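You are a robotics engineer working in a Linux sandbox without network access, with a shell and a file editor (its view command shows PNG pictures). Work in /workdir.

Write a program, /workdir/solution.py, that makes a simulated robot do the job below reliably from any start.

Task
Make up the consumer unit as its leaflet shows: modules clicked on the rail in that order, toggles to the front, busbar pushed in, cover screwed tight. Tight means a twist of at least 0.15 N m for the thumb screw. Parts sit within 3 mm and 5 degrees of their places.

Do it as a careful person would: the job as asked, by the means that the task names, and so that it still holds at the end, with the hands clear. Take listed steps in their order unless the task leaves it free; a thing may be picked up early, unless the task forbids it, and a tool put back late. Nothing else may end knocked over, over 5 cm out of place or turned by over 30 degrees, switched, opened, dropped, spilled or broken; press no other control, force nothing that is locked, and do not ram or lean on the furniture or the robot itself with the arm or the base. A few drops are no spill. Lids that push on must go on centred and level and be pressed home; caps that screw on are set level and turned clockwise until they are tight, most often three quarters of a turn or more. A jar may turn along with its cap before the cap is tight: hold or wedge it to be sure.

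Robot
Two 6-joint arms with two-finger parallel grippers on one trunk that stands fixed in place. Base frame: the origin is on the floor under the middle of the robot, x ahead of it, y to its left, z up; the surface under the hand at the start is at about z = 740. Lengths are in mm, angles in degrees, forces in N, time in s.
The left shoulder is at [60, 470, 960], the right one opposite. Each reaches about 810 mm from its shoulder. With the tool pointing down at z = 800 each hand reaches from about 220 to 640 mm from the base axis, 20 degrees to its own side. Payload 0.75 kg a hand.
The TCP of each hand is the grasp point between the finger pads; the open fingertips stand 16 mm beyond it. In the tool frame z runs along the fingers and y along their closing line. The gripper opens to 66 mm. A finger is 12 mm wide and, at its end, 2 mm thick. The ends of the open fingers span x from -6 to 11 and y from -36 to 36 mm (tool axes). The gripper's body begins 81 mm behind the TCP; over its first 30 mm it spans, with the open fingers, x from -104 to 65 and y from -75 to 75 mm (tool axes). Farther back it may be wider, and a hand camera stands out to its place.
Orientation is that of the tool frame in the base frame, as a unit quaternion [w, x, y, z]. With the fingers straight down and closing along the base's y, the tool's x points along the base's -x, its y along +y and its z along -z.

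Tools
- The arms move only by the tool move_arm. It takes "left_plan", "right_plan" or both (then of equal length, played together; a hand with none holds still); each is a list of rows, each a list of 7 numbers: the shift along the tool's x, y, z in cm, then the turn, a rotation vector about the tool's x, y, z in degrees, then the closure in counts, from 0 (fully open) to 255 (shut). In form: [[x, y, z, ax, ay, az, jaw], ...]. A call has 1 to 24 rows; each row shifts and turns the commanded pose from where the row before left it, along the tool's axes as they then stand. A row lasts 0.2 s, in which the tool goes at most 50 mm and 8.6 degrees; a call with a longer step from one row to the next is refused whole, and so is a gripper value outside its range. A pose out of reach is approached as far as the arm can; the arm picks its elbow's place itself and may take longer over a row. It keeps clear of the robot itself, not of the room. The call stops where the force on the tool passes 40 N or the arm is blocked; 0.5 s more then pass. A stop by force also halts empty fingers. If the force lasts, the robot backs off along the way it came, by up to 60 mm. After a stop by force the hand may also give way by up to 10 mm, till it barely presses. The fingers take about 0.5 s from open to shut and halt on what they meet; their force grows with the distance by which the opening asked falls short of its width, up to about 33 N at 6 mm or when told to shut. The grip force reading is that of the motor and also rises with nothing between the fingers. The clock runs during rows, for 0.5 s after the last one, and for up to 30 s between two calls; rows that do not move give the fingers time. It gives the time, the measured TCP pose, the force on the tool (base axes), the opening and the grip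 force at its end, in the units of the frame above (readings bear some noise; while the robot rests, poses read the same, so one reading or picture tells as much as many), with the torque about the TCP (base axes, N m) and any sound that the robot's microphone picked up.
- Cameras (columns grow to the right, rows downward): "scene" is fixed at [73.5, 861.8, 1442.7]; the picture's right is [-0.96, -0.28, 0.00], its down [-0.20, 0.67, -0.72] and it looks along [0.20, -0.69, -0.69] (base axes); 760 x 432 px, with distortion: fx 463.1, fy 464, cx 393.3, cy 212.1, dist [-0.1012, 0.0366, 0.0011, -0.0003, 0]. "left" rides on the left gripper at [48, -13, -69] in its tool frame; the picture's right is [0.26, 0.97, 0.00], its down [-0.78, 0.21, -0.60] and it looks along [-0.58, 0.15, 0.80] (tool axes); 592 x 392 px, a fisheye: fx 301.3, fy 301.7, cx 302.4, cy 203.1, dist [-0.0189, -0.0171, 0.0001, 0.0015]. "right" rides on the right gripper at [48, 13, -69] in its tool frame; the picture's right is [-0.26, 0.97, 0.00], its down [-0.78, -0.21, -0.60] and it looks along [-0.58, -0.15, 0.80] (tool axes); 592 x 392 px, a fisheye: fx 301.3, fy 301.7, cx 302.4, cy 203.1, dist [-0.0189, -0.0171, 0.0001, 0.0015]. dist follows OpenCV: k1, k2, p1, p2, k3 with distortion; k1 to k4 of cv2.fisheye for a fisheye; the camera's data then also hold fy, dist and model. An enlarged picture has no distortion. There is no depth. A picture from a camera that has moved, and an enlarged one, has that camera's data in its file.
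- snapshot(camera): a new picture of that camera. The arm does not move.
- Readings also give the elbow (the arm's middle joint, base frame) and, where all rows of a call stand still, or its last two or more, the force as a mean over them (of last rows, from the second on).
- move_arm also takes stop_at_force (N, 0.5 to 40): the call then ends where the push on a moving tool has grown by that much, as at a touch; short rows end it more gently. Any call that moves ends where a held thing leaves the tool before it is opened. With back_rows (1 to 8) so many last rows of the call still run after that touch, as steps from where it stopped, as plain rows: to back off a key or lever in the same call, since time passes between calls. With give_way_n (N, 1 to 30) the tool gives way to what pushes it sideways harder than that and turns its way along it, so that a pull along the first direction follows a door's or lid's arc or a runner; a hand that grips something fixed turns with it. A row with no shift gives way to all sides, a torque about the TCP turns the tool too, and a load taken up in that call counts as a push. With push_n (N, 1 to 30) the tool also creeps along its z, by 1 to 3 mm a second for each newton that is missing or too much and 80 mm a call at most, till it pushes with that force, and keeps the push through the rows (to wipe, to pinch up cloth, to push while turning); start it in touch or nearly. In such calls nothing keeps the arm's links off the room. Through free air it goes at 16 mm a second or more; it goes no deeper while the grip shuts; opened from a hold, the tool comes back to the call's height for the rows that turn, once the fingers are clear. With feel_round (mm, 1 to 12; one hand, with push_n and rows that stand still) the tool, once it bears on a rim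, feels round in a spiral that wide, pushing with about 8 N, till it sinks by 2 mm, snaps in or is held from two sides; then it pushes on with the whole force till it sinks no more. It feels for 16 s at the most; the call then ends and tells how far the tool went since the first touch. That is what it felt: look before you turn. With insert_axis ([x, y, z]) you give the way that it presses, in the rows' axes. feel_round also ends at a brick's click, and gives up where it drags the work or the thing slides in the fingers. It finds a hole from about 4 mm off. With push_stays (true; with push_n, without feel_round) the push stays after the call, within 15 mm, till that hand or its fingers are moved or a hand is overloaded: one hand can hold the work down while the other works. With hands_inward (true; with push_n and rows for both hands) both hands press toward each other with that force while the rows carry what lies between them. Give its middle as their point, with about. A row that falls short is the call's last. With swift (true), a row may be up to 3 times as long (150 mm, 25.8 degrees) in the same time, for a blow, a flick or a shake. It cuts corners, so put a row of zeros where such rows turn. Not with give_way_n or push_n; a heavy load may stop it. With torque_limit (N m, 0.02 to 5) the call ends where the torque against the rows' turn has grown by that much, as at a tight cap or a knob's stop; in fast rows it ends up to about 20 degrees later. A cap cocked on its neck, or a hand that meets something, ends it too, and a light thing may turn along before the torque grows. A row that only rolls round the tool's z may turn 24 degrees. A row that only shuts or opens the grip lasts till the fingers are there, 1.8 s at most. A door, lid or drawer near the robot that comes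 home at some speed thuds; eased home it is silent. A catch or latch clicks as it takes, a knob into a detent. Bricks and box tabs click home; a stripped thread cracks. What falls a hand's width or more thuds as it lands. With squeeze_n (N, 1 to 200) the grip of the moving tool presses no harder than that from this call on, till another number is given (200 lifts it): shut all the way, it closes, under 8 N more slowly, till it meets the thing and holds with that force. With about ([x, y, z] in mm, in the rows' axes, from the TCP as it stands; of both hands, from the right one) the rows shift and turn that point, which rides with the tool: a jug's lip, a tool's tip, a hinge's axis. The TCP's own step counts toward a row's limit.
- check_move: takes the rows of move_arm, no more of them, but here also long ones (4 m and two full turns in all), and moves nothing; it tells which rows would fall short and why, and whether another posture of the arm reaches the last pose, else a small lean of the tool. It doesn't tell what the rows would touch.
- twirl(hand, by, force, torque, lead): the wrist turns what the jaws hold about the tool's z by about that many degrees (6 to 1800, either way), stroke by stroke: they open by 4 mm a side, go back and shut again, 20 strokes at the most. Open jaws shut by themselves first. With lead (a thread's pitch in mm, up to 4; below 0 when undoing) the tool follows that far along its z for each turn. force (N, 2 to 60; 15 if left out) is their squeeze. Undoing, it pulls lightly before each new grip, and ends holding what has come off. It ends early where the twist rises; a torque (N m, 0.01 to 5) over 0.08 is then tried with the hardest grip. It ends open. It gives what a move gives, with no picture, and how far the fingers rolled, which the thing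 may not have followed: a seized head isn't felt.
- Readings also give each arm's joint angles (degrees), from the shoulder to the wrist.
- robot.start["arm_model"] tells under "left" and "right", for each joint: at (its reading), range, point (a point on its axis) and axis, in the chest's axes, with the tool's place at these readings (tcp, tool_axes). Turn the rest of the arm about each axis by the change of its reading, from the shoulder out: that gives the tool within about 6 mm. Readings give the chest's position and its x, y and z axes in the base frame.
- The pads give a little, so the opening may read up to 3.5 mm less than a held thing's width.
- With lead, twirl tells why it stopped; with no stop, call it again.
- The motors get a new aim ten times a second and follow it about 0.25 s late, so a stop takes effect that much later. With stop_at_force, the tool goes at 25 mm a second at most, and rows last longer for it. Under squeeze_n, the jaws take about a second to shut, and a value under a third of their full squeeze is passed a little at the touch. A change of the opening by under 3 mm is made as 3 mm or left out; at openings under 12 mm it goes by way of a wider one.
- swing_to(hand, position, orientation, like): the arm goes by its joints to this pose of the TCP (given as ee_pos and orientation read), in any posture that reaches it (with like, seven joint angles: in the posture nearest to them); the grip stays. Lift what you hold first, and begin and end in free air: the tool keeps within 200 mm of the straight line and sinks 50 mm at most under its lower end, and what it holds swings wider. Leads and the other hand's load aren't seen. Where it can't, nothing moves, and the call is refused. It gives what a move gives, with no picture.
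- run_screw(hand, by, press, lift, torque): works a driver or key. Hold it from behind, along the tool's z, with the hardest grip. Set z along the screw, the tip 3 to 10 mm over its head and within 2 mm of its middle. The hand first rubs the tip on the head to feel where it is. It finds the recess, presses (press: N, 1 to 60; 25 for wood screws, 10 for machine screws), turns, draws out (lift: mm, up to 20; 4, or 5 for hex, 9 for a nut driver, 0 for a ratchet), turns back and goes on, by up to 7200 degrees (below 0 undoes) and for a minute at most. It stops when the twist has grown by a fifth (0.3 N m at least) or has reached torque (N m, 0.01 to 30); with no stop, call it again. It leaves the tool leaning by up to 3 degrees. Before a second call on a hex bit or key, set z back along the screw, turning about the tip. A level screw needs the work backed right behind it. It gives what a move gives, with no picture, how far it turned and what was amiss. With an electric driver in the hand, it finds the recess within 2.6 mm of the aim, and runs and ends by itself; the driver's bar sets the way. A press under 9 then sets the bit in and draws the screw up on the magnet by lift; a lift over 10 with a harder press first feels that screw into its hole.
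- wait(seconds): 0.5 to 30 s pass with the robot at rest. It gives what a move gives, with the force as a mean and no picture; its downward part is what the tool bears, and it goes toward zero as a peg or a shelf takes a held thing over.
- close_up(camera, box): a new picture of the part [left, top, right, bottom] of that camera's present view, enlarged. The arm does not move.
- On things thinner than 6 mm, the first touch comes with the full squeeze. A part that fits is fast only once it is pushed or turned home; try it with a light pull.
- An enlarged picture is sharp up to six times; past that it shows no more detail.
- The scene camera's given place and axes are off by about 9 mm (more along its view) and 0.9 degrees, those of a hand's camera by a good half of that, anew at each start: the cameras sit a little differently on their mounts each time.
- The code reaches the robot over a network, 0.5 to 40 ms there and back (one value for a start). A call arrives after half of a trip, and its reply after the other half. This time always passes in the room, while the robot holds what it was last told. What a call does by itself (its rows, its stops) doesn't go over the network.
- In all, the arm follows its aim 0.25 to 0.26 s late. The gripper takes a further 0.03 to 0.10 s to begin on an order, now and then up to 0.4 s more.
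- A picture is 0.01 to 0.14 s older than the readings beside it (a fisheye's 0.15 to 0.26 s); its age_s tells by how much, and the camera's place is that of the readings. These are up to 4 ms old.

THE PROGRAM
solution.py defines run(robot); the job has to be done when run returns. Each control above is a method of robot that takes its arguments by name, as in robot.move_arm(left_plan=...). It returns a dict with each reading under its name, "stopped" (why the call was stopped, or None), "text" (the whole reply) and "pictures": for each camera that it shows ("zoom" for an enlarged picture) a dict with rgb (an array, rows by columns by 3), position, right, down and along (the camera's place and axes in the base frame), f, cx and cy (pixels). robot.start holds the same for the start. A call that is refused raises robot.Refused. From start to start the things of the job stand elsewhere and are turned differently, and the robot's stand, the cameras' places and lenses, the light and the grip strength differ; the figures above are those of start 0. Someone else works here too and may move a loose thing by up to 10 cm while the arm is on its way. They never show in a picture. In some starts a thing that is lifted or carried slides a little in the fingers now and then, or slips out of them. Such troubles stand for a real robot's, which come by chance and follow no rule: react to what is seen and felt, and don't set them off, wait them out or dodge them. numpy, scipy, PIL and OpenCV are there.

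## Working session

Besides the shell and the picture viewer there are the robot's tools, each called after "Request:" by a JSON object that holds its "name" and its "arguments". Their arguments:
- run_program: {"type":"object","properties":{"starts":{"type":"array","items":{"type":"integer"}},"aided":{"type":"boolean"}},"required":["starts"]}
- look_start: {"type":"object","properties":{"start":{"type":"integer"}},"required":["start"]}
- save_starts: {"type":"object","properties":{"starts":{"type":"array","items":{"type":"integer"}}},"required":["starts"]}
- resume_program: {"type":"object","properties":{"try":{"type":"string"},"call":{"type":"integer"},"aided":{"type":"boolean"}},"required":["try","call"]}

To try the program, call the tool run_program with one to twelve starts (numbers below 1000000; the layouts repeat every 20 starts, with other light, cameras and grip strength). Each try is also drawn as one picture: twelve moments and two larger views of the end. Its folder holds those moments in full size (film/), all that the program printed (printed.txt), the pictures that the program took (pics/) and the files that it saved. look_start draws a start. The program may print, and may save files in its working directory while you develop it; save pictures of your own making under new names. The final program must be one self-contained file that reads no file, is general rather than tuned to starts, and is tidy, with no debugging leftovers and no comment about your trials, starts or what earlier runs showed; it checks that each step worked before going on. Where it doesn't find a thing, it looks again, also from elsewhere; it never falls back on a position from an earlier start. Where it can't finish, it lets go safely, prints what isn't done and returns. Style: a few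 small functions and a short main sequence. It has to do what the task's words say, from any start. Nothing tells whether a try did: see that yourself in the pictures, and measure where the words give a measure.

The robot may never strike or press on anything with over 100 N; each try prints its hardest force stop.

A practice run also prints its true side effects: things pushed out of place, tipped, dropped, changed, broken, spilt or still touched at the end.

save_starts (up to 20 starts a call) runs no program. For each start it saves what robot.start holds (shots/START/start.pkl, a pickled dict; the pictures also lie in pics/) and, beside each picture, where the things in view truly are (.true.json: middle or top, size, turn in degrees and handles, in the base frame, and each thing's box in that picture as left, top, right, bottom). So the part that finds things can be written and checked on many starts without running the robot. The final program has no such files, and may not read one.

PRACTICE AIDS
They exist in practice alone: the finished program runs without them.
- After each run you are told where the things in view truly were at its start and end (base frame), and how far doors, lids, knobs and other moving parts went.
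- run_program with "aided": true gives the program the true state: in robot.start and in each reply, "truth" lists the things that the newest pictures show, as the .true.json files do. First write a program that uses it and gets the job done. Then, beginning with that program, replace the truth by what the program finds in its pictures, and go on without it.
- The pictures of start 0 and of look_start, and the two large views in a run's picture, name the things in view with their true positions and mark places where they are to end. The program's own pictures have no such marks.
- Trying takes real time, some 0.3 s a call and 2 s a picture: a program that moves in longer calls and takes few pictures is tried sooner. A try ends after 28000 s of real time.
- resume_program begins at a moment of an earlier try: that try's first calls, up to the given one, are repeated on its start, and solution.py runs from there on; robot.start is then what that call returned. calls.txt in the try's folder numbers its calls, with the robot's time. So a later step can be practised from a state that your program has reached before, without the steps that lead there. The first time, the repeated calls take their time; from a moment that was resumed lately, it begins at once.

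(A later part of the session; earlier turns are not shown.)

```bash
cd /workdir; cat src/calib.py src/detect.py src/plan.py
```

```text
from arm import *


# ---------------------------------------------------------------- calibration

def measure_fingers(arm):
    """Finds where the camera truly sits on the hand, from the fingers' edges."""
    sights = []
    for width in 25, 66:
        arm.grip(width)
        view = arm.picture([150, 90, 450, 390])
        view.pose, view.blockers = arm.read_mount, []
        sights.append((view, finger_shape(arm.width)))
    spread = 7, 5, 8, 0.4, 0.4, 0.4
    T, score = fit(sights, best_fit(sights[:1], np.eye(4), spread, tries=200)[0], np.diag(spread), anchor=np.eye(4))
    arm.mount = inv(T) @ arm.read_mount
    return score


def outlooks(arm, target, height, rng):
    """Random tool poses, with their joint angles, that see the target from about that height, clear of the fingers."""
    ray = arm.mount[:3, :3] @ unit_vector(np.array([0, -0.33, 1]))
    for far in np.linspace(0, 1, 1500):
        eye = target + rng.uniform(-1, 1, 3) * [110 + 100 * far, 90 + 600 * far, 35 + 50 * far] + [0, 0, height + 50 * far]
        T = down((0, 0, 0), rng.uniform(-110, 110))
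        T = swing(T[:3, :3] @ ray, unit_vector(target - eye)) @ T
        T[:3, 3] = eye - apply(T, arm.mount[:3, 3])
        near = norm(T[:3, 3] - 200 * T[:3, 2] - arm.chain.points[1]) < 575
        q = arm.postures(T) if near and T[2, 2] < 0.6 * far - 0.8 and 240 < T[0, 3] < 480 else np.zeros(6)
        if q[2] > 35 and q[4] > 25 and abs(q[3]) < 70 and abs(q[5]) < 110:
            yield T, q


def varied_outlooks(arm, target, rng):
    """Five outlooks with postures as unlike as can be, in an order of short ways."""
    found = list(islice(outlooks(arm, target, 290, rng), 30))
    chosen = found[:1]
    while len(chosen) < min(5, len(found)):
        chosen.append(max(found, key=lambda a: min(norm((a[1] - b[1]) * [1, 1, 1, 1, 1, 0.6]) for b in chosen)))
    return [T for T, q in sorted(chosen, key=lambda a: a[1][5] * np.sign(-arm.q[5]))]


def overview(arm, target, rng):
    """Goes to a handy outlook and takes a wide picture of the target; gives a list that is empty where there is none."""
    found = list(islice(outlooks(arm, target, 360, rng), 12))
    if found:
        arm.go(min(found, key=lambda a: norm(a[1] - arm.q) + 0.5 * norm((a[0] @ arm.mount)[:2, 3] - target[:2]))[0])
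    return [arm.picture([130, 0, 470, 260]) for _ in found[:1]]


def solve_offsets(arm, seen, T, known):
    """Sets the joint offsets so that the sightings (joints, pose in the tool) agree on one level
    pose near T, which may shift unless it is known. Gives that pose and the worst miss."""
    spread = np.r_[1.5, 1, 1, 2.5, 2.5, 4, [0.7] * 3, [0.25] * 3, np.array([50, 50, 8, 10]) * (0.01 if known else 1)]

    def misses(x):
        arm.offset, arm.flange = x[:6], nudge(np.eye(4), x[6:12])
        level = nudge(T, np.r_[x[12:15], 0, 0, x[15]])
        return level, np.array([gap(level, arm.pose_at(q) @ S) for q, S in seen]) / [0.7, 0.7, 0.7, 0.2, 0.2, 0.2]

    x = least_squares(lambda x: np.r_[misses(x)[1].ravel(), x / spread], np.zeros(16)).x
    level, miss = misses(x)
    return level, np.abs(miss).max()
from calib import *


# ---------------------------------------------------------------- finding things

class EdgeMaps:
    """The edges of several views, laid on level planes over a patch of the bench and sorted by bearing."""
    BINS, RIM = 12, 90

    def __init__(self, views, low, high, cell):
        self.low, self.cell, self.planes = np.array(low, float), cell, {}
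        self.size = np.int32((high - self.low) / cell) + 1
        self.views = [(view, *self.outline(view)) for view in views]

    @staticmethod
    def outline(view):
        """The view's mask of what the hand leaves free, and rays to its edges and a step along them."""
        def rays(uv):
            return np.c_[(uv - view.centre) / view.f, np.ones(len(uv))] @ view.pose[:3, :3].T

        h, w = view.img.shape[:2]
        grid = np.stack(np.meshgrid(np.arange(4, w, 8), np.arange(4, h, 8)), -1)
        free = view.shows(view.pose[:3, 3] + 200 * rays(grid.reshape(-1, 2))).reshape(grid.shape[:2])
        free = cv2.resize(cv2.erode(np.float32(free), np.ones((3, 3))), (w, h))
        slope = np.stack([cv2.Sobel(view.img, cv2.CV_32F, 1 - k, k) / 4 for k in (0, 1)], -1)
        slope = np.take_along_axis(slope, norm(slope, axis=3).argmax(2)[..., None, None], 2)[:, :, 0]
        v, u = np.nonzero(cv2.Canny(np.int16(1000 * slope[..., 0]), np.int16(1000 * slope[..., 1]), 35, 50, L2gradient=True) * (free > 0.5))
        size, along = norm(slope[v, u], axis=1), unit_vector(slope[v, u])[:, ::-1] * [1, -1]
        order = np.argsort(size)
        return free, rays(np.c_[u, v])[order], rays(np.c_[u, v] + along)[order], (size ** 2 / (size ** 2 + 0.08 ** 2))[order]

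    def plane(self, z):
        """By bearing and cell, from 0 to 4: how well the views agree on an edge at this height."""
        if z not in self.planes:
            w, h = self.size + 2 * self.RIM
            origin = self.low - self.RIM * self.cell
            total, cover = np.zeros((self.BINS, h, w), np.float32), np.zeros((h, w), np.float32)
            for view, free, at, ahead, strength in self.views:
                eye = view.pose[:3, 3]
                a, b = ((eye + r * ((z - eye[2]) / r[:, 2:].clip(None, -0.2)) - [*origin, 0]) / self.cell for r in (at, ahead))
                ok = ((a[:, :2] > 0) & (a[:, :2] < [w - 1, h - 1])).all(1) & (at[:, 2] < -0.2)
                bearing = np.arctan2(*(b - a)[ok, 1::-1].T) / np.pi * self.BINS
                marks = np.zeros_like(total)
                for k in np.floor(bearing), np.ceil(bearing):
                    marks[np.int32(k) % self.BINS, np.int32(a[ok, 1] + 0.5), np.int32(a[ok, 0] + 0.5)] = strength[ok]
                total += [cv2.dilate(m, np.ones((3, 3))) for m in marks]
                K = np.array([[view.f, 0, view.centre[0]], [0, view.f, view.centre[1]], [0, 0, 1]])
                H = K @ view.pose[:3, :3].T @ np.c_[np.eye(3, 2) * self.cell, [*origin, z] - eye]
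                cover += cv2.warpPerspective(free, H, (int(w), int(h)), flags=cv2.WARP_INVERSE_MAP)
            total /= cover.clip(1)
            self.planes[z] = np.uint8((total - 0.6 * cv2.blur(total.mean(0), (5, 5))).clip(0, 0.8) * 5 + 0.5)
        return self.planes[z]

    def sweep(self, thing, level):
        """The poses of the thing on a level, best first by the edges that they meet."""
        (w, h), shape = self.size, thing.shape
        best, which, poses = np.zeros((h, w), np.float32), np.zeros((h, w), int), []
        for rest in *thing.rests, *thing.stands:
            rest = shift(*-apply(rest, thing.middle)[:2], level) @ rest
            P, D = apply(rest, shape.P), shape.D @ rest[:3, :3].T
            seen = np.flatnonzero(shape.seen_from(apply(inv(rest), [0, 0, level + 350])) & (np.abs(D[:, 2]) < 0.5))
            seen = seen[np.linspace(0, len(seen) - 1, 60).astype(int)]
            planes = [self.plane(z) for z in 2 * self.cell * np.round(P[seen, 2] / (2 * self.cell))]
            for yaw in np.linspace(0, 360, 2 * int(1.6 * norm(P[seen, :2], axis=1).max() / self.cell + 6), endpoint=False):
                cells = np.int32(apply(turn(z=yaw), P[seen])[:, :2] / self.cell + self.RIM + 0.5)
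                bins = np.int32(np.round((np.degrees(np.arctan2(D[seen, 1], D[seen, 0])) + yaw) / 180 * self.BINS)) % self.BINS
                total = np.zeros((h, w), np.uint8)
                for plane, k, (i, j) in zip(planes, bins, cells):
                    total += plane[k, j:j + h, i:i + w]
                better = total > best
                best[better], which[better] = total[better], len(poses)
                poses.append(turn(z=yaw) @ rest)
        rank = best + cv2.GaussianBlur(best, (0, 0), 1) / 240
        j, i = np.nonzero(rank == cv2.dilate(rank, np.ones((7, 7))))
        order = np.argsort(-rank[j, i])[:400]
        return [shift(*(self.low + self.cell * np.array([i, j]))) @ poses[which[j, i]] for j, i in zip(j[order], i[order])]


def both_ways(thing, T):
    """A pose, and the same turned half round about the upright through the thing's middle."""
    about = shift(*apply(T, thing.middle))
    return T, about @ turn(z=180) @ inv(about) @ T


def spot(view, thing, near):
    """The best fit of a large thing within 250 mm of a point, in a view whose pose is only roughly known."""
    poses = EdgeMaps([view], near[:2] - 250, near[:2] + 250, 3.0).sweep(thing, near[2])[:3]
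    return max((best_fit([(view, thing.shape)], T, (5, 5, 10, 3, 3, 2), tries=8) for pose in poses for T in both_ways(thing, pose)),
               key=lambda r: r[1])


def confirm(views, thing, T, others):
    """Fits the thing near T in the views that show it. Gives its pose and its score."""
    hull = apply(T, thing.corners)
    views = sorted(views, key=lambda view: norm(view.pose[:2, 3] - T[:2, 3]) / 1000 - view.shows(hull).mean())[:3]
    sights = [(view, thing.shape) for view in views if view.shows(hull).mean() > 0.45]
    if not sights:
        return T, 0.0, None
    frame = shift(*apply(T, thing.middle))
    T, _ = fit(sights, T, leeway(T, (3, 3, 2, 5, 5, 5), frame), (8, 5, 3), others)
    fits = [fit([sight], T, leeway(T, (2, 2, 1, 0.5, 0.5, 1), frame), (4, 3), others) for sight in sights]
    fits = sorted(zip(fits, sights), key=lambda r: -r[0][1])
    scores = [score for (_, score), _ in fits]
    names = [name for (G, _), (view, _) in fits for name in [name_of(view, thing, G, others)] if name]
    return T, (scores[0] + sum(scores)) / (len(scores) + 1), names[0] if names else None


HUES = {'red': (2, -1, -1), 'yellow': (3, 2, -5), 'green': (-1, 2, -1), 'blue': (-1, 0, 1)}


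def name_of(view, thing, T, others):
    """What a thing of this shape at T is, if the view tells: modules go by their toggles' colours."""
    if thing.name not in (*HUES, 'black', 'blank'):
        return thing.name
    half, _, top = thing.corners[-1]
    xs = (half - 5) * unit_vector(apply(inv(T), view.pose[:3, 3]))[0] + np.array([-1.5, 0, 1.5])
    toggle = apply(T, list(product(xs, [-12.4, -11.4, -10.4, *[11.4, 12.4, 13.4] * (thing.name == 'blank')], [top - 4])))
    body = apply(T, list(product(xs, np.linspace(10, 21, 6), [NOSE_TOP - 2])))
    if not view.shows(np.r_[toggle, body], others).all():
        return None
    toggle, body = (view.sample(view.project(P)[None])[0] for P in (toggle, body))
    tint = toggle.mean(0) - np.percentile(body, 85, axis=0)
    name_of.tint = tint  # dev
    hues = unit_vector(np.array(list(HUES.values()))) @ tint
    if hues.max() > 0.13 - 0.1 * min(tint.mean(), 0):
        return list(HUES)[hues.argmax()]
    return 'black' if tint.mean() < -0.4 else 'blank'


def overlaps(thing, T, others):
    """Whether the thing at T would stand in the room of one of the others."""
    core = apply(T, thing.middle + np.r_[0.6 * (thing.corners - thing.middle), [[0, 0, 0]]])
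    return any(((P > other.corners[0] - 1) & (P < other.corners[-1] + 1)).all(1).any()
               for other in others for P in [apply(inv(other.pose), core)])


def rested(thing, T, board):
    """The pose with the thing set on the board or the table, and set level if it nearly is."""
    def ground(P):
        return board.pose[2, 3] - BOARD_HEIGHT * (np.abs(apply(inv(board.pose), P)) > board.corners[-1] + 3)[..., :2].any(-1)

    middle = shift(*apply(T, thing.middle))
    for rest in *thing.rests, *thing.stands:
        up = (T @ inv(rest))[:3, 2]
        if up[2] > np.cos(np.radians(20 if thing.name == 'screw' else 5)):
            T = middle @ swing(up, [0, 0, 1]) @ inv(middle) @ T
            return shift(z=ground(middle[:3, 3]) - (T @ inv(rest))[2, 3]) @ T
    P = apply(T, thing.shape.P)
    return shift(z=(ground(P) - P[:, 2]).max()) @ T
from detect import *


# ---------------------------------------------------------------- planning grasps and regrasps

CARRY, HOVER, REGRASP = 102, 90, 10         # heights over the board for loads and fingertips; the cost of a regrasp


class Relief:
    """The heights of all that stands on the bench, widened by a margin."""
    CELL, ORIGIN = 2.0, np.array([0, -800])

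    def __init__(self, board, things):
        self.level = board.pose[2, 3]
        xy = np.stack(np.meshgrid(np.arange(450), np.arange(900)), -1) * self.CELL + self.ORIGIN
        behind = (xy - board.pose[:2, 3]) @ board.pose[:2, 1] - 185
        self.heights = np.float32(self.level - BOARD_HEIGHT + 1.4 * behind.clip(0))      # the table and the leaflet
        self.heights[xy[..., 0] < 172] = self.level + 90                                # the robot's stand
        for thing in board, *things:
            for low, high in thing.shape.boxes:
                P, mask = apply(thing.pose, box_corners(low, high)), np.zeros(self.heights.shape, np.uint8)
                cv2.fillConvexPoly(mask, cv2.convexHull(np.int32(np.round((P[:, :2] - self.ORIGIN) / self.CELL))), 1)
                np.maximum(self.heights, P[:, 2].max(), out=self.heights, where=mask > 0)
        self.heights = cv2.dilate(self.heights, np.ones((3, 3)))
        self.wide = cv2.dilate(self.heights, np.ones((7, 7)))

    def under(self, P, wide=False):
        ij = np.int32((P[..., :2] - self.ORIGIN) / self.CELL + 0.5).clip(0, np.array(self.heights.shape[::-1]) - 1)
        return (self.wide if wide else self.heights)[ij[..., 1], ij[..., 0]]


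def backed_off(T, floor):
    """Tool poses drawn back along the fingers till their tips are above the floor."""
    T, fall = T.copy(), np.maximum(-T[..., 2, 2], 0.6)
    T[..., :3, 3] -= T[..., :3, 2] * np.maximum((floor - T[..., 2, 3]) / fall + 16.4, 30)[..., None]
    return T


def grasp_costs(arm, thing, G, opening, poses, relief, fingers=True):
    """How awkward the grasp G is with the thing at each of the poses; infinite where it can't be made.
    Without fingers, only the rest of the hand has to keep clear."""
    T, cost = poses @ G, np.full(len(poses), np.inf)
    which = np.flatnonzero(T[:, 2, 2] < -0.35)
    lifted = T[which]
    lifted[:, 2, 3] += relief.level + CARRY - apply(poses[which], thing.corners)[..., 2].min(1)
    q = np.array([arm.postures(P) for P in (T[which], lifted, backed_off(T[which], relief.level + HOVER))])
    q, which = q[:, np.isfinite(q).all((0, 2))], which[np.isfinite(q).all((0, 2))]
    points = hand_points(opening)[fingers | (hand_points(opening)[:, 2] < -30)]
    P, need = apply(T[which], points), np.interp(points[:, 2], [-81, 0], [10, 1.5])
    strain = np.maximum.reduce([36 - q[..., 2], 25 - q[..., 4], np.abs(q[..., 3]) - 70, np.abs(q[..., 5]) - 155, 0 * q[..., 0]])
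    awkward = strain.max(0) / 5 + np.abs(q[0, :, 3::2]).sum(1) / 500 + 1.5 * (P[..., 2] - relief.under(P, wide=True) < need).any(1)
    awkward += 40 * (T[which, 2, 2] + 0.56).clip(0)
    cost[which] = np.where((P[..., 2] - relief.under(P) < need).any(1), np.inf, awkward)
    return cost


def free_places(thing, board, relief):
    """Poses in which the thing can be put down on the board or just beside it, and how cramped each is."""
    grid = np.array([board.pose @ shift(x, y) for x in range(-400, 521, 20) for y in range(-133, 140, 10)])
    grid[:, 2, 3] = relief.under(grid[:, :3, 3])
    grid = grid[grid[:, 2, 3] < relief.level + 1]
    places, costs = [], []
    for i, rest in enumerate(thing.rests):
        low, high = apply(rest, thing.corners).min(0), apply(rest, thing.corners).max(0)
        middle, half = (low + high) / 2 * [1, 1, 0], (high - low) / 2 + 3
        foot = np.array(list(product(*(np.linspace(-h, h, int(h / 6) + 2) for h in half[:2]), [0])))
        for yaw in range(0, 360, 30):
            P = apply(grid @ turn(z=yaw), foot)
            flat = (np.abs(relief.under(P) - P[..., 2]) < 1).all(1)
            P = P[flat]
            places.append(grid[flat] @ turn(z=yaw) @ shift(*-middle) @ rest)
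            costs.append(1.5 * (relief.under(P, wide=True) > P[..., 2] + 1).any(1) + 2 * (i > 0) + 2 * (P[:, 0, 2] < relief.level - 1))
    return np.concatenate(places), np.concatenate(costs)


def plan_grasp(arms, thing, goal, board, relief):
    """The best next grasp toward having the thing in the first arm's hand, fit to go to the goal; with no
    goal, toward having it elsewhere. Gives the arm, the grasp and, unless that is the last one, places to
    put it down with their costs. Gives None where there is no way."""
    ways = list(product(arms, thing.grasps))

    def costs(poses):
        return np.array([grasp_costs(arm, thing, g.pose, g.opening, poses, relief) + g.cost for arm, g in ways])

    def last_cost(arm, g):
        if arm is not arms[0] or not g.final:
            return np.inf
        return 0 if goal is None else grasp_costs(arm, thing, g.pose, g.opening, goal @ thing.twins, relief, False).min()

    now, last = costs(thing.pose @ thing.twins), np.array([last_cost(*way) for way in ways])
    here, onward = now.min(1), np.full(len(ways), np.inf)
    direct = onward if goal is None else last
    if REGRASP < (here + direct).min() and here.min() < np.inf:
        places, cramp = free_places(thing, board, relief)
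        there = costs(places)
        for _ in range(3):
            worth = (there + np.minimum(last, onward)[:, None]).min(0) + cramp + REGRASP
            onward = (there + worth).min(1, initial=np.inf)
    total = here + np.minimum(direct, onward)
    best = total.argmin()
    if np.isinf(total[best]):
        return None
    thing.pose = thing.pose @ thing.twins[now[best].argmin()]
    return *ways[best], None if direct[best] <= onward[best] else (places, worth)
```

```bash
cd /workdir; cat src/bench.py src/dbg.py src/exp.py
```

```text
from plan import *
import dbg  # dev


# ---------------------------------------------------------------- what is known of the bench

class Bench:
    """The two arms, and the things with the places where they were last seen."""
    PARKED = {'left': down((280, 520, 1050), 0), 'right': down((280, -380, 1050), 0)}
    SIGHTS = [(-300, 10), (-170, 50), (-20, 130), (120, 120), (200, 0), (270, 110), (340, -20), (420, 80)]     # from the unit

    def __init__(self, robot, loose):
        self.arms = self.left, self.right = Arm(robot, 'left'), Arm(robot, 'right')
        self.board, self.unit, self.loose = Thing('board', board_shape()), Thing('unit', unit_shape()), loose
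        self.level, self.working, self.calibrated, self.rng = TABLE + BOARD_HEIGHT, None, [], np.random.default_rng(0)

    def things(self, but=None):
        for arm in self.arms:
            if arm.load:
                arm.load.pose = arm.pose @ arm.grasp
        return [t for t in (self.unit, *self.loose) if t is not but and t.pose is not None]

    def blockers(self, but):
        return [(t.shape, t.pose) for t in self.things(but)]

    def relief(self, but):
        return Relief(self.board, self.things(but))

    def pick(self, name):
        """The loose thing of that name; of two alike, the upright one or else the one farther back."""
        alike = [t for t in self.things() if t.name == name]
        if not alike:
            raise Trouble(f'no {name} part was found')
        return max(alike, key=lambda t: (t.pose[2, 2] > 0.9, t.pose[:3, 3] @ self.board.pose[:3, 1]))

    def fitted(self, thing, place):
        """From now on the thing is part of the unit."""
        self.loose.remove(thing)
        self.unit.shape.join(thing.shape, place[:3, 3])

    def use(self, arm):
        """Gets the other arm out of this one's way, and calibrates this one the first time."""
        other = self.right if arm is self.left else self.left
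        if self.working is not arm:
            other.travel(self.PARKED[other.hand], 880)
        self.working = arm
        if arm not in self.calibrated:
            self.calibrate(arm)
            self.calibrated.append(arm)

    def find_unit(self, arm):
        """Looks along the bench till the unit shows."""
        for y in 240, 120, 380, 0, 500, 240, -100:
            target = np.array([370, y, self.level])
            for view in overview(arm, target, self.rng):
                T, score = spot(view, self.unit, target)
                dbg.log('spot', y, '%.2f' % score, dbg.pv(T), dbg.keep('first', arm, view))  # dev
                if score > 0.8:
                    return shift(*T[:2, 3], self.level) @ turn(z=yaw_of(T))
        raise Trouble('the unit was not found')

    def calibrate(self, arm):
        """Finds the camera's mount and the joints' offsets by looking at the fingers and the unit."""
        unit, known = self.unit, bool(self.calibrated)
        for _ in range(3):
            if measure_fingers(arm) > 0.8:
                break
            arm.go(shift(z=15) @ arm.pose @ turn(z=40))
        for _ in range(3):
            unit.pose, seen, worst = unit.pose if known else self.find_unit(arm), [], np.inf
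            for pose in varied_outlooks(arm, unit.pose[:3, 3], self.rng):
                arm.go(pose)
                view = arm.look(apply(unit.pose, unit.corners), 25 if len(seen) < 2 else 12)
                T, score = best_fit([(view, unit.shape)], unit.pose, (12, 12, 8, 2, 2, 3), tries=20)
                T, score = (T, score) if score > 0.82 else spot(view, unit, unit.pose[:3, 3])
                dbg.log('cal', arm.hand, arm.q.round(), 'score %.2f' % score, gap(unit.pose, T), dbg.keep('cal', arm, view))  # dev
                if score > 0.78:
                    seen.append((arm.q - arm.PLAY * arm.side, inv(arm.pose) @ T))
                    unit.pose, worst = solve_offsets(arm, seen, unit.pose, known)
            dbg.log('offsets', arm.offset, 'flange', gap(np.eye(4), arm.flange), 'worst %.1f' % worst, 'unit', dbg.pv(unit.pose))  # dev
            if len(seen) >= 4 and worst < 5:
                self.level = unit.pose[2, 3]
                return
            known = False
        raise Trouble(f'the {arm.hand} arm could not be calibrated')

    def survey(self):
        """Finds all things afresh; while any is missing, looks again from elsewhere."""
        views, before = [], self.blockers(None)
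        for again in range(3):
            for arm in sorted(self.arms, key=lambda arm: arm is not self.working):
                targets = apply(self.unit.pose, np.c_[self.SIGHTS + again * self.rng.uniform(-40, 40, (8, 2)), np.zeros(8)])
                for target in targets[(targets[:, 1] > 40) == (arm is self.left)][::1 if arm is self.left else -1]:
                    self.use(arm)
                    arm.grip(66, at_once=False)
                    views += overview(arm, target, self.rng)
                    dbg.keep('s', arm, views[-1])  # dev
            self.search(views, before)
            if all(t.pose is not None for t in self.loose):
                return

    def search(self, views, before):
        """Places the things where the views show them. Their former poses are among those tried."""
        area = apply(self.unit.pose, box_corners((-540, -200, 0), (540, 230, 0)))[:, :2]
        if self.board.pose is None:
            self.find_board(views, area)
        maps, fits = EdgeMaps(views, area.min(0), area.max(0), 2.0), {}
        for thing in self.loose:
            thing.pose = None
        for thing in self.unit, *self.loose:
            if thing.shape not in fits:
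                swept = (T for T in maps.sweep(thing, self.level) if not overlaps(thing, T, self.things(thing)))
                poses = [T for pose in islice(swept, 4 + sum(t.shape is thing.shape for t in self.loose)) for T in both_ways(thing, pose)]
                poses += [T for shape, T in before if shape is thing.shape]
                fits[thing.shape] = sorted((confirm(views, thing, T, self.blockers(thing)) for T in poses),
                                           key=lambda r: -r[1] - 0.02 * r[0][:3, 0] @ self.board.pose[:3, 0])
            for T, score, name in fits[thing.shape]:
                if score > 0.7 and name == thing.name and not overlaps(thing, T, [t for t in self.things(self.unit) if t is not thing]):
                    thing.pose = T if thing is not self.unit and overlaps(thing, T, [self.unit]) else rested(thing, T, self.board)
                    dbg.log('found', thing.name, '%.2f' % score, dbg.pv(thing.pose))  # dev
                    break

    def find_board(self, views, area):
        poses = EdgeMaps(views, area.min(0), area.max(0), 5.0).sweep(self.board, self.level)[:3]
        poses = [T for pose in poses for T in both_ways(self.board, pose) if T[:3, 0] @ self.unit.pose[:3, 0] > 0.7]
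        sights = [(view, self.board.shape) for view in views]
        fits = [fit(sights, T, leeway(T, (8, 8, 0.01, 0.01, 0.01, 1)), (12, 8, 5), self.blockers(None))
                for T in (*poses, self.unit.pose @ shift(y=30))]
        dbg.log('board', [(round(s, 2), dbg.pv(inv(self.unit.pose) @ T)[[0, 1, 5]]) for T, s in fits])  # dev
        self.board.pose = max(fits, key=lambda r: r[1])[0]

    def refind(self, view, thing, spread):
        """Corrects a thing's pose by a picture."""
        T, score = track(view, thing, thing.pose, spread, (4, 4, 1, 1, 1, 3), None, self.blockers(thing))
        dbg.log('  refind', thing.name, '%.2f' % score, gap(thing.pose, T), dbg.show(view, [(thing.shape, T)], thing.name, self.blockers(thing)))  # dev
        if score < 0.55 or name_of(view, thing, T, self.blockers(thing)) not in (thing.name, None):
            raise Trouble(f'the {thing.name} part is not where it was')
        thing.pose = T

    def check_load(self, arm, view, spread):
        """Finds how the load sits in the fingers."""
        thing, frame = arm.load, arm.pose @ shift(z=10)
        T, score = track(view, thing, arm.pose @ arm.grasp, spread, (3, 1, 3, 2, 6, 2), frame, self.blockers(thing))
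        dbg.log('  held', thing.name, '%.2f' % score, gap(arm.grasp, inv(arm.pose) @ T), 'w', arm.width, dbg.show(view, [(thing.shape, T)], 'held', self.blockers(thing)))  # dev
        if score < 0.45:
            raise Trouble(f'the {thing.name} part has slid in the fingers')
        arm.grasp = inv(arm.pose) @ T


def track(view, thing, T, spread, widening, frame, others):
    """The best fit near T or, where that is poor, in a wider range."""
    sights = [(view, thing.shape)]
    near = best_fit(sights, T, spread, frame, 12, others)
    if near[1] > 0.72:
        return near
    far = best_fit(sights, T, np.multiply(spread, widening), frame, 40, others)
    return far if far[1] > near[1] + 0.05 else near
"""development hooks: logging of moves and overlays of fits"""
import pickle,time,os,sys
import vis,arm
from arm import *
np.set_printoptions(precision=2,suppress=True,linewidth=220)
N=[0]
def draw(view,items,others=(),scale=1):
    im=np.ascontiguousarray((255*(view.rgb[:,:,::-1]/255.)**.8).astype(np.uint8))
    for shape,T in items:
        m=edge_marks(view,shape,T,[o for o in list(items)+list(others) if o[1] is not T],3)
        if not len(m[0]): continue
        w=edge_rows(view,T,m,0.9)[:,1]
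        for p,ww in zip(view.project(apply(T,m[0])),w): cv2.circle(im,(int(round(p[0]*16)),int(round(p[1]*16))),16,(0,255,0) if ww>.4 else (255,0,255),-1,cv2.LINE_AA,4)
    return im
def show(view,items,tag='',others=()):
    N[0]+=1; os.makedirs('ov',exist_ok=True)
    cv2.imwrite(f'ov/{N[0]:03d}_{tag}.jpg',draw(view,items,others),[1,88]); return N[0]
def truth(robot,name,k=0):
    t=[t for t in robot.start['truth'] if t['name']==name][k]
    return shift(*t['centre'][:2],t['foot_top_z'][0])@turn(z=t['yaw'])
def pv(T): return np.r_[T[:3,3],rotvec(T@turn(z=-yaw_of(T)))[:2],yaw_of(T)]
class Proxy:
    """counts calls, logs replies"""
    def __init__(s,robot,n=0): s.r=robot; s.n=n; s.start=robot.start; s.Refused=robot.Refused; s.f=open('calls.log','w')
    def __getattr__(s,name):
        def f(**kw):
            t=time.time(); r=getattr(s.r,name)(**kw); s.n+=1
            if name not in('close_up','snapshot','check_move'):
                h=kw.get('hand') or ('left' if 'left_plan' in kw else 'right' if 'right_plan' in kw else 'left')
                extra={k:v for k,v in r.items() if not k.startswith(('left','right','chest','stopped in','stops so')) and k not in('t','text','pictures','truth') and v}
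                opts={k:(len(v) if k.endswith('plan') else v) for k,v in kw.items()}
                print(s.n,r['t'],name,opts,r[h+'_ee_pos'],'F',r[h+'_wrist_force'],'M',r[h+'_ft_torque'],'w',r[h+'_grip_width'],r[h+'_grip_force'],extra or '',file=s.f,flush=True)
            return r
        return f
LOGF=[]
def log(*a):
    if not LOGF: LOGF.append(open('dev.log','w'))
    print(*a,file=LOGF[0],flush=True)
class Pk(pickle.Pickler):
    def persistent_id(s,o): return 'robot' if isinstance(o,Proxy) else None
def checkpoint(robot,name,state):
    with open(f'ck_{name}.pkl','wb') as f: pickle.dump((robot.n,N[0]),f); Pk(f).dump(state)
    log('CHECKPOINT',name,'call',robot.n)
def restore(robot,path):
    class U(pickle.Unpickler):
        def persistent_load(s,p): return robot
    with open(path,'rb') as f:
        robot.n,N[0]=pickle.load(f); return U(f).load()
def pic(path):
    import json
    j=json.load(open(path+'.json')); j['rgb']=cv2.imread(path+'.png')[:,:,::-1]
    return View(j,camera_pose(j))
def parfit(views,make,par,names,Ts,spread,rounds=3,step=.4):
    """coordinate search on shape parameters; one pose per view"""
    par=dict(par)
    def sc(p):
        sh=make(**p); out=[fit([(v,sh)],T,spread,(5,3)) for v,T in zip(views,Ts)]
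        return np.mean([o[1] for o in out]),[o[0] for o in out]
    best,Ts=sc(par)
    for r in range(rounds):
        for n in names:
            for d in (step,-step,3*step,-3*step):
                while True:
                    p=dict(par); p[n]+=d; s,T2=sc(p)
                    if s>best+1e-4: best,par,Ts=s,p,T2
                    else: break
        step/=2
    return par,best,Ts
KEPT=[]
def keep(tag,a,v):
    KEPT.append(dict(tag=tag,hand=a.hand,pose=v.pose,tool=a.pose,width=a.width,rgb=v.rgb,f=v.f,c=v.centre)); return len(KEPT)
from dbg import *
from job import *
ORDER=[n for n,x in MODULES]
def new(robot): return Bench(robot,[cover(),*map(module,ORDER),busbar(),screw(),screw()])
def refresh(b):
    for t in b.loose:
        n=busbar() if t.name=='busbar' else cover() if t.name=='cover' else screw() if t.name=='screw' else module(t.name)
        t.__dict__.update({k:v for k,v in n.__dict__.items() if k!='pose'})
    return b
def work(robot,ck=None,last=99,leaf=False):
    """runs the job from the start or from a checkpoint file (named by the steps done)"""
    robot=Proxy(robot); first=int(ck.split('_')[-1][:-4]) if ck else 0
    b=refresh(restore(robot,'/workdir/runs/'+ck)) if ck else new(robot)
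    try:
        if not ck: b.use(b.left)
        if leaf:
            L=b.left; L.go(down(apply(b.unit.pose,[50,110,290]),0,30),rest=1); cv2.imwrite('leaf.jpg',L.picture([140,0,470,260]).rgb[::-1,::-1,::-1])
        for i,(what,*step) in list(enumerate(plan_of_work()))[first:last]:
            log('STEP',i,what); attempt(b,*step); checkpoint(robot,str(i+1),b)
            if KEPT: pickle.dump((KEPT,b.unit.pose,robot.start.get('truth')),open(f'log{i}.pkl','wb')); KEPT.clear()
        log('DONE',b.working.reply['t'],'cpu',time.process_time())
    except Trouble as e:
        print('NOT DONE',what,e); log('FAILED',what)
    finally:
        if KEPT: pickle.dump((KEPT,b.unit.pose,robot.start.get('truth')),open('log99.pkl','wb'))
    if last==99: clear_away(b)
```

```bash
cd /workdir; cat src/job.py
```

```text
from bench import *


# ---------------------------------------------------------------- handling

WIDE = [110, 0, 490, 330]       # the part of a hand camera's view that shows the load and what is under it


class Seat:
    """A place for an arm's load, fixed to the unit or the board. Offsets are in the base's axes."""

    def __init__(self, bench, arm, base, place):
        self.bench, self.arm, self.base, self.place = bench, arm, base, place

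    def tool(self, x=0.0, y=0.0, z=0.0):
        return self.base.pose @ shift(x, y, z) @ self.place @ inv(self.arm.grasp)

    def off(self):
        return gap(self.place, inv(self.base.pose) @ self.arm.pose @ self.arm.grasp)

    def look(self, spread=3):
        """Finds the load and the unit afresh."""
        arm, size = self.arm, norm(self.arm.load.corners[-1] - self.arm.load.middle)
        view = arm.picture([0, 0, 592, 392] if size > 100 else WIDE)
        near = view if size > 30 else arm.look(apply(arm.pose @ arm.grasp, arm.load.corners))
        self.bench.check_load(arm, near, (1.5, 0.5, 1.5, 2 if size > 100 else 1, 1.5 if size > 30 else 3, 1))
        self.bench.refind(view, self.base, (spread, spread, 1.5, 0.3, 0.3, spread / 3))
        dbg.log(' off', self.off())  # dev

    def approach(self, *offsets):
        """Brings the load over the seat and nearer, offset by offset, with a look at each."""
        self.arm.travel(self.tool(*offsets[0]), self.bench.level + CARRY)
        self.look(6)
        for offset in offsets[1:]:
            self.arm.go(self.tool(*offset), step=np.clip(offset[2] / 2, 3, 20))
            self.look()

    def lower(self, hunt=((0, 0),), slack=2.0, force=2.0):
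        """Lets the load down lightly; where it catches, lifts it a little and tries the hunt's next offset."""
        trim = np.zeros(2)
        for i, offset in enumerate(hunt):
            if i:
                self.arm.go(self.tool(*(offset + trim), self.off()[2] + 5), step=2.5)
            before = np.inf
            while self.off()[2] < before - 1.5:
                before = self.off()[2]
                self.arm.go(self.tool(*(offset + trim), max(before - 4, -0.5)), step=2, push=(0, 0, -force))
                dbg.log(' lower', offset + trim, self.off(), self.arm.reading('wrist_force'))  # dev
                if self.off()[2] < slack:
                    return
            trim = (trim + 0.7 * (offset - self.off()[:2])).clip(-3, 3)
        raise Trouble(f'the {self.arm.load.name} part would not go down into its place')


def take(bench, arm, thing, grasp):
    """Looks at the thing afresh, grips it, lifts it and sees how it sits in the fingers."""
    bench.use(arm)
    arm.opening = grasp.opening
    arm.grip(grasp.opening, at_once=False)
    hover = backed_off(thing.pose @ grasp.pose, bench.level + HOVER)
    aside = hover @ shift(np.clip(apply(inv(grasp.pose), thing.corners)[:, 0].max() - 35, 0, 45))
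    arm.travel(hover if np.isnan(arm.postures(aside)).any() else aside, bench.level + HOVER + 10)
    tilt = 0.4 if np.abs(thing.pose[2, :3]).max() > 0.998 else 3
    bench.refind(arm.look(apply(thing.pose, thing.corners), 25), thing, (6, 6, 1 + tilt, tilt, tilt, 3 if thing.name != 'screw' else 6))
    T = thing.pose @ grasp.pose
    arm.go(backed_off(T, bench.level + HOVER), T @ shift(z=-24), step=20)
    arm.go(T, step=8)
    arm.settle(T, 1.5, 2)
    dbg.log('  settled', gap(T, arm.pose))  # dev
    arm.grip(0)
    if not -3.5 < arm.width - grasp.span < 2.5:
        raise Trouble(f'the fingers missed the {thing.name} part')
    arm.load, arm.grasp = thing, inv(arm.pose) @ thing.pose
    arm.go(arm.raised(T, bench.level + CARRY), step=20)
    bench.check_load(arm, arm.look(apply(arm.pose @ arm.grasp, thing.corners)), (3, 0.7, 3, 4 if thing.name == 'cover' else 1, 3, 1))
    dbg.log('  grip vs plan', gap(grasp.pose, inv(arm.grasp)))  # dev


def let_go(bench, arm, opening=None):
    """Lets up, opens the fingers and draws them back."""
    arm.press()
    if arm.load:
        arm.load.pose, arm.load = arm.pose @ arm.grasp, None
    arm.grip(opening or arm.opening)
    arm.go(backed_off(arm.pose, bench.level + HOVER), step=20)


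def put_down(bench, arm, places, costs):
    """Sets the load down at the best of the places that its present grasp allows."""
    thing = arm.load
    costs = costs + grasp_costs(arm, thing, inv(arm.grasp), arm.opening, places, bench.relief(thing))
    if np.isinf(costs.min(initial=np.inf)):
        raise Trouble(f'there is no room to put the {thing.name} part down')
    seat = Seat(bench, arm, bench.board, inv(bench.board.pose) @ places[np.argmin(costs)])
    dbg.log(' put down', dbg.pv(seat.place), costs.min())  # dev
    arm.travel(seat.tool(z=7), bench.level + CARRY)
    seat.lower(slack=3)
    let_go(bench, arm)


def make_room(bench, thing):
    """Moves the nearest loose neighbour that can be gripped away from a thing."""
    middle = apply(thing.pose, thing.middle)
    others = {other: norm(apply(other.pose, other.shape.P) - middle, axis=1).min() for other in bench.things(thing)[1:]}
    for other in sorted((other for other in others if others[other] < 170), key=others.get):
        plan = plan_grasp(bench.arms, other, None, bench.board, bench.relief(other))
        if plan:
            arm, grasp, (places, costs) = plan
            dbg.log('ROOM', other.name, arm.hand, dbg.pv(other.pose), 'tool z', (other.pose @ grasp.pose)[:3, 2], grasp[1:])  # dev
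            take(bench, arm, other, grasp)
            return put_down(bench, arm, places, costs + (230 - norm(places[:, :3, 3] - middle, axis=1)).clip(0) / 5)
    raise Trouble(f'no way to grip the {thing.name} part was found')


def fetch(bench, name, place):
    """Gets a thing into the left hand, gripped so that it can go to a place in the unit; gives that seat."""
    left, thing = bench.left, bench.left.load or bench.pick(name)
    for _ in range(8):
        goal, relief = bench.unit.pose @ place, bench.relief(thing)
        if left.load:
            costs = grasp_costs(left, thing, inv(left.grasp), left.opening, goal @ thing.twins, relief, False)
            return Seat(bench, left, bench.unit, place @ thing.twins[costs.argmin()])
        plan = plan_grasp(bench.arms, thing, goal, bench.board, relief)
        if not plan:
            make_room(bench, thing)
            continue
        arm, grasp, onward = plan
        dbg.log('TAKE', thing.name, arm.hand, dbg.pv(thing.pose), 'tool z', (thing.pose @ grasp.pose)[:3, 2], grasp[1:], 't', arm.reply['t'])  # dev
        take(bench, arm, thing, grasp)
        if onward:
            put_down(bench, arm, *onward)
    raise Trouble(f'the {name} part could not be brought into the left hand')


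# ---------------------------------------------------------------- the steps

MODULES = [('red', -81), ('black', -45), ('blue', -18), ('yellow', 0), ('blue', 18),
           ('green', 36), ('yellow', 54), ('green', 72), ('blank', 90)]
BUSBAR_X, BUSBAR_Y = 18, -33
SPIRAL = [(0, 0), (0, 0), (0, -1.5), (0, 1.5), (-1.5, 0), (1.5, 0)]


def click_on(bench, name, x):
    """Clicks a module on the rail."""
    seat = fetch(bench, name, shift(x, RAIL_Y, SEAT_Z))
    arm, thing = seat.arm, seat.arm.load
    seat.approach((5, 0, 88), (4, 2, 27))
    arm.sounds = ''
    arm.go(seat.tool(0.4, 2, 24), seat.tool(0.4, 1.5, 14), seat.tool(0.4, 0, 9), step=4)
    seat.look()
    seat.lower([(0.4, 0), (0.4, 0), (0.4, -1), (0.4, 1), (0, -2), (0, 2)], slack=2.5)
    for force in range(8, 29, 4):
        if 'snap' not in arm.sounds:
            arm.press(-force * bench.unit.pose[:3, 2])
            dbg.log(' press', force, seat.off(), arm.reading('wrist_force'), arm.sounds)  # dev
    arm.press()
    if 'snap' not in arm.sounds:
        raise Trouble(f'the {name} module did not click')
    bench.fitted(thing, seat.place)
    let_go(bench, arm)


def lay_busbar(bench):
    """Lays the busbar on the ribs, with its teeth before the modules' terminals."""
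    seat = fetch(bench, 'busbar', shift(BUSBAR_X, -52, RIB_TOP))
    seat.approach((0, 0, 72), (0, 0, 34), (0, 0, 7))
    seat.arm.settle(seat.tool(0, 0, 5), 1.0, 2)
    seat.lower(slack=1.5)
    seat.look()
    if (np.abs(seat.off()[[0, 2, 5]]) > [1.8, 2.5, 2]).any():
        raise Trouble('the busbar lies askew')
    let_go(bench, seat.arm, 20)


def push_busbar(bench):
    """Pushes the busbar in with the fingertips."""
    arm, unit, bar = bench.left, bench.unit, bench.pick('busbar')

    def tips(y, z=36):
        return unit.pose @ shift(BUSBAR_X, y, z) @ down((0, 0, 0), -90, -15) @ shift(-7.35, 0, -16.4)

    def look():
        view = arm.picture(WIDE)
        bench.refind(view, unit, (3, 3, 1.5, 0.3, 0.3, 1))
        bench.refind(view, bar, (6, 6, 1, 1, 1, 2))
        dbg.log(' bar', dbg.pv(inv(unit.pose) @ bar.pose), 'tip', apply(inv(unit.pose) @ arm.pose, [7.35, 0, 16.4]), arm.reading('wrist_force'))  # dev
        return gap(shift(BUSBAR_X, BUSBAR_Y, RIB_TOP), inv(unit.pose) @ bar.pose)

    bench.use(arm)
    arm.grip(44, at_once=False)
    arm.travel(tips(-68, 70), bench.level + HOVER)
    y = BUSBAR_Y + look()[1] - 15
    arm.go(tips(y), step=8)
    arm.settle(tips(y + 3), 1.5, 2)
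    for y in np.linspace(y + 9, BUSBAR_Y - 7, 3):
        look()
        arm.go(tips(y), step=3)
        bar.pose = unit.pose @ shift(BUSBAR_X, min(BUSBAR_Y, y + 7.5), RIB_TOP)
    for force in 8, 14, 20:
        arm.press(force * unit.pose[:3, 1])
        off = look()
        if off[1] > -1.2:
            break
    arm.press()
    arm.go(tips(-52, 38), tips(-57, 90), step=10)
    if (np.abs(off) > [2.5, 2, 2.5, 5, 4, 3]).any():
        raise Trouble('the busbar did not go in')
    bench.fitted(bar, shift(BUSBAR_X, BUSBAR_Y, RIB_TOP))


def put_cover_on(bench):
    seat = fetch(bench, 'cover', shift(z=WALL_TOP))
    arm, thing = seat.arm, seat.arm.load
    seat.approach((0, 0, 85), (0, 0, 50), (0, 0, 30), (0, 0, 20))
    arm.settle(seat.tool(z=18), 0.8, 3)
    seat.lower(SPIRAL, slack=2.5, force=0.1)
    seat.look()
    let_go(bench, arm, 18)
    view = arm.picture([0, 0, 592, 392])
    bench.refind(view, thing, (3, 3, 3, 1, 1, 1))
    bench.refind(view, bench.unit, (2, 2, 1.5, 0.3, 0.3, 0.7))
    off = gap(seat.place, inv(bench.unit.pose) @ thing.pose)
    dbg.log(' cover', off)  # dev
    if (np.abs(off) > [2.8, 2.8, 3, 2, 2, 1.5]).any():
        raise Trouble('the cover does not sit right')
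    bench.fitted(thing, shift(*off[:2]) @ seat.place)


def stand_screw(bench, x):
    """Stands a screw in the post at x."""
    seat = fetch(bench, 'screw', shift(x, POST_Y, POST_TOP - 3))
    thing = seat.arm.load
    seat.approach((0, 0, 43), (0, 0, 16), (0, 0, 9))
    seat.arm.settle(seat.tool(z=8), 0.8, 3)
    seat.lower(SPIRAL, slack=1.8, force=0.1)
    seat.look()
    if seat.off()[2] > 2.5:
        raise Trouble('the screw did not sink into its post')
    let_go(bench, seat.arm, 32)
    bench.loose.remove(thing)


def turn_screw(bench, x, strokes, till_tight):
    """Turns the screw in the post at x down, stroke by stroke, with a grip that slips before the thread would strip."""
    arm, unit, knob = bench.left, bench.unit, screw()
    knob.pose = unit.pose @ shift(x, POST_Y, POST_TOP - 5)
    bearing = np.degrees(np.arctan2(*(knob.pose[:3, 3] - arm.chain.points[0])[1::-1]))

    def tool(yaw, z=COVER_TOP + WALL_TOP + 6.5):
        return down([*knob.pose[:2, 3], unit.pose[2, 3] + z], bearing + yaw) @ shift(z=-16.4)

    def look():
        bench.refind(arm.picture(WIDE), unit, (3, 3, 1.5, 0.3, 0.3, 1))
        knob.pose = unit.pose @ shift(x, POST_Y, POST_TOP - 5)
        bench.refind(arm.look(apply(knob.pose, knob.corners)), knob, (1, 1, 3, 1, 1, 1))
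        dbg.log(' knob', dbg.pv(inv(unit.pose) @ knob.pose))  # dev
        return (inv(unit.pose) @ knob.pose)[2, 3]

    bench.use(arm)
    arm.opening = 34
    arm.grip(34, at_once=False)
    arm.travel(tool(0, 105), bench.level + HOVER + 10)
    look()
    arm.go(tool(0), step=8)
    for _ in range(strokes):
        arm.roll(arm.q[5] + arm.lead[5] - 105)
        arm.settle(tool(105), 1.8, 2)
        arm.press()
        arm.grip(0)
        if abs(arm.width - 22) > 3:
            raise Trouble('the fingers missed the screw')
        twist = arm.roll(205, torque_limit=0.2)
        dbg.log(' stroke %.3f' % twist, arm.q[5].round(), arm.width, arm.reply['stopped'], arm.sounds)  # dev
        if twist > 0.1 or arm.reply['stopped']:
            twist = np.mean([arm.roll(8) for _ in range(5)][1:])
            dbg.log('  twist %.3f' % twist)  # dev
        arm.press()
        arm.grip(34)
        if twist > 0.19:
            break
    arm.go(tool(np.clip(arm.q[5], -105, 105), 105), step=15)
    if till_tight and (twist < 0.19 or look() > POST_TOP - 6.5):
        raise Trouble('the screw did not get tight')


# ---------------------------------------------------------------- the job

def recover(bench, afresh):
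    """Draws the working hand back. Unless it keeps its load for another try, all things are found again."""
    arm = bench.working
    if arm.load and arm.width < 4:
        arm.load = None
    if not arm.load:
        let_go(bench, arm)
    else:
        arm.go(arm.raised(shift(z=10) @ arm.pose, bench.level + CARRY), step=10)
        if arm is bench.left and not afresh:
            return
        put_down(bench, arm, *free_places(arm.load, bench.board, bench.relief(arm.load)))
    bench.survey()


def attempt(bench, step, *arguments):
    """Does a step; after trouble, tidies up and tries it again."""
    for tries in range(5):
        try:
            if tries:
                recover(bench, afresh=tries % 2 == 0)
            return step(bench, *arguments)
        except (Trouble, bench.left.robot.Refused) as trouble:
            print(f'Trouble: {trouble}.')
            dbg.log('TROUBLE', trouble, bench.working.reply['t'])  # dev
    raise Trouble('there was too much trouble')


def clear_away(bench):
    """Puts down what is still held and takes both hands out of the way."""
    for arm in bench.arms:
        try:
            if arm.load:
                put_down(bench, arm, *free_places(arm.load, bench.board, bench.relief(arm.load)))
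            arm.travel(bench.PARKED[arm.hand], 880)
        except (Trouble, arm.robot.Refused) as trouble:
            print(f'Trouble: {trouble}.')


def plan_of_work():
    return [('find the parts', Bench.survey),
            *[(f'click the {name} module on', click_on, name, x) for name, x in MODULES],
            ('lay the busbar', lay_busbar), ('push the busbar in', push_busbar), ('put the cover on', put_cover_on),
            ('stand the right screw', stand_screw, POST_X), ('start the right screw', turn_screw, POST_X, 2, False),
            ('stand the left screw', stand_screw, -POST_X), ('tighten the left screw', turn_screw, -POST_X, 18, True),
            ('tighten the right screw', turn_screw, POST_X, 18, True)]


def run(robot):
    bench = Bench(robot, [cover(), *(module(name) for name, _ in MODULES), busbar(), screw(), screw()])
    work = plan_of_work()
    try:
        while work:
            attempt(bench, *work[0][1:])
            work.pop(0)
    except Trouble:
        print('Not done:', '; '.join(what for what, *_ in work) + '.')
    clear_away(bench)
```

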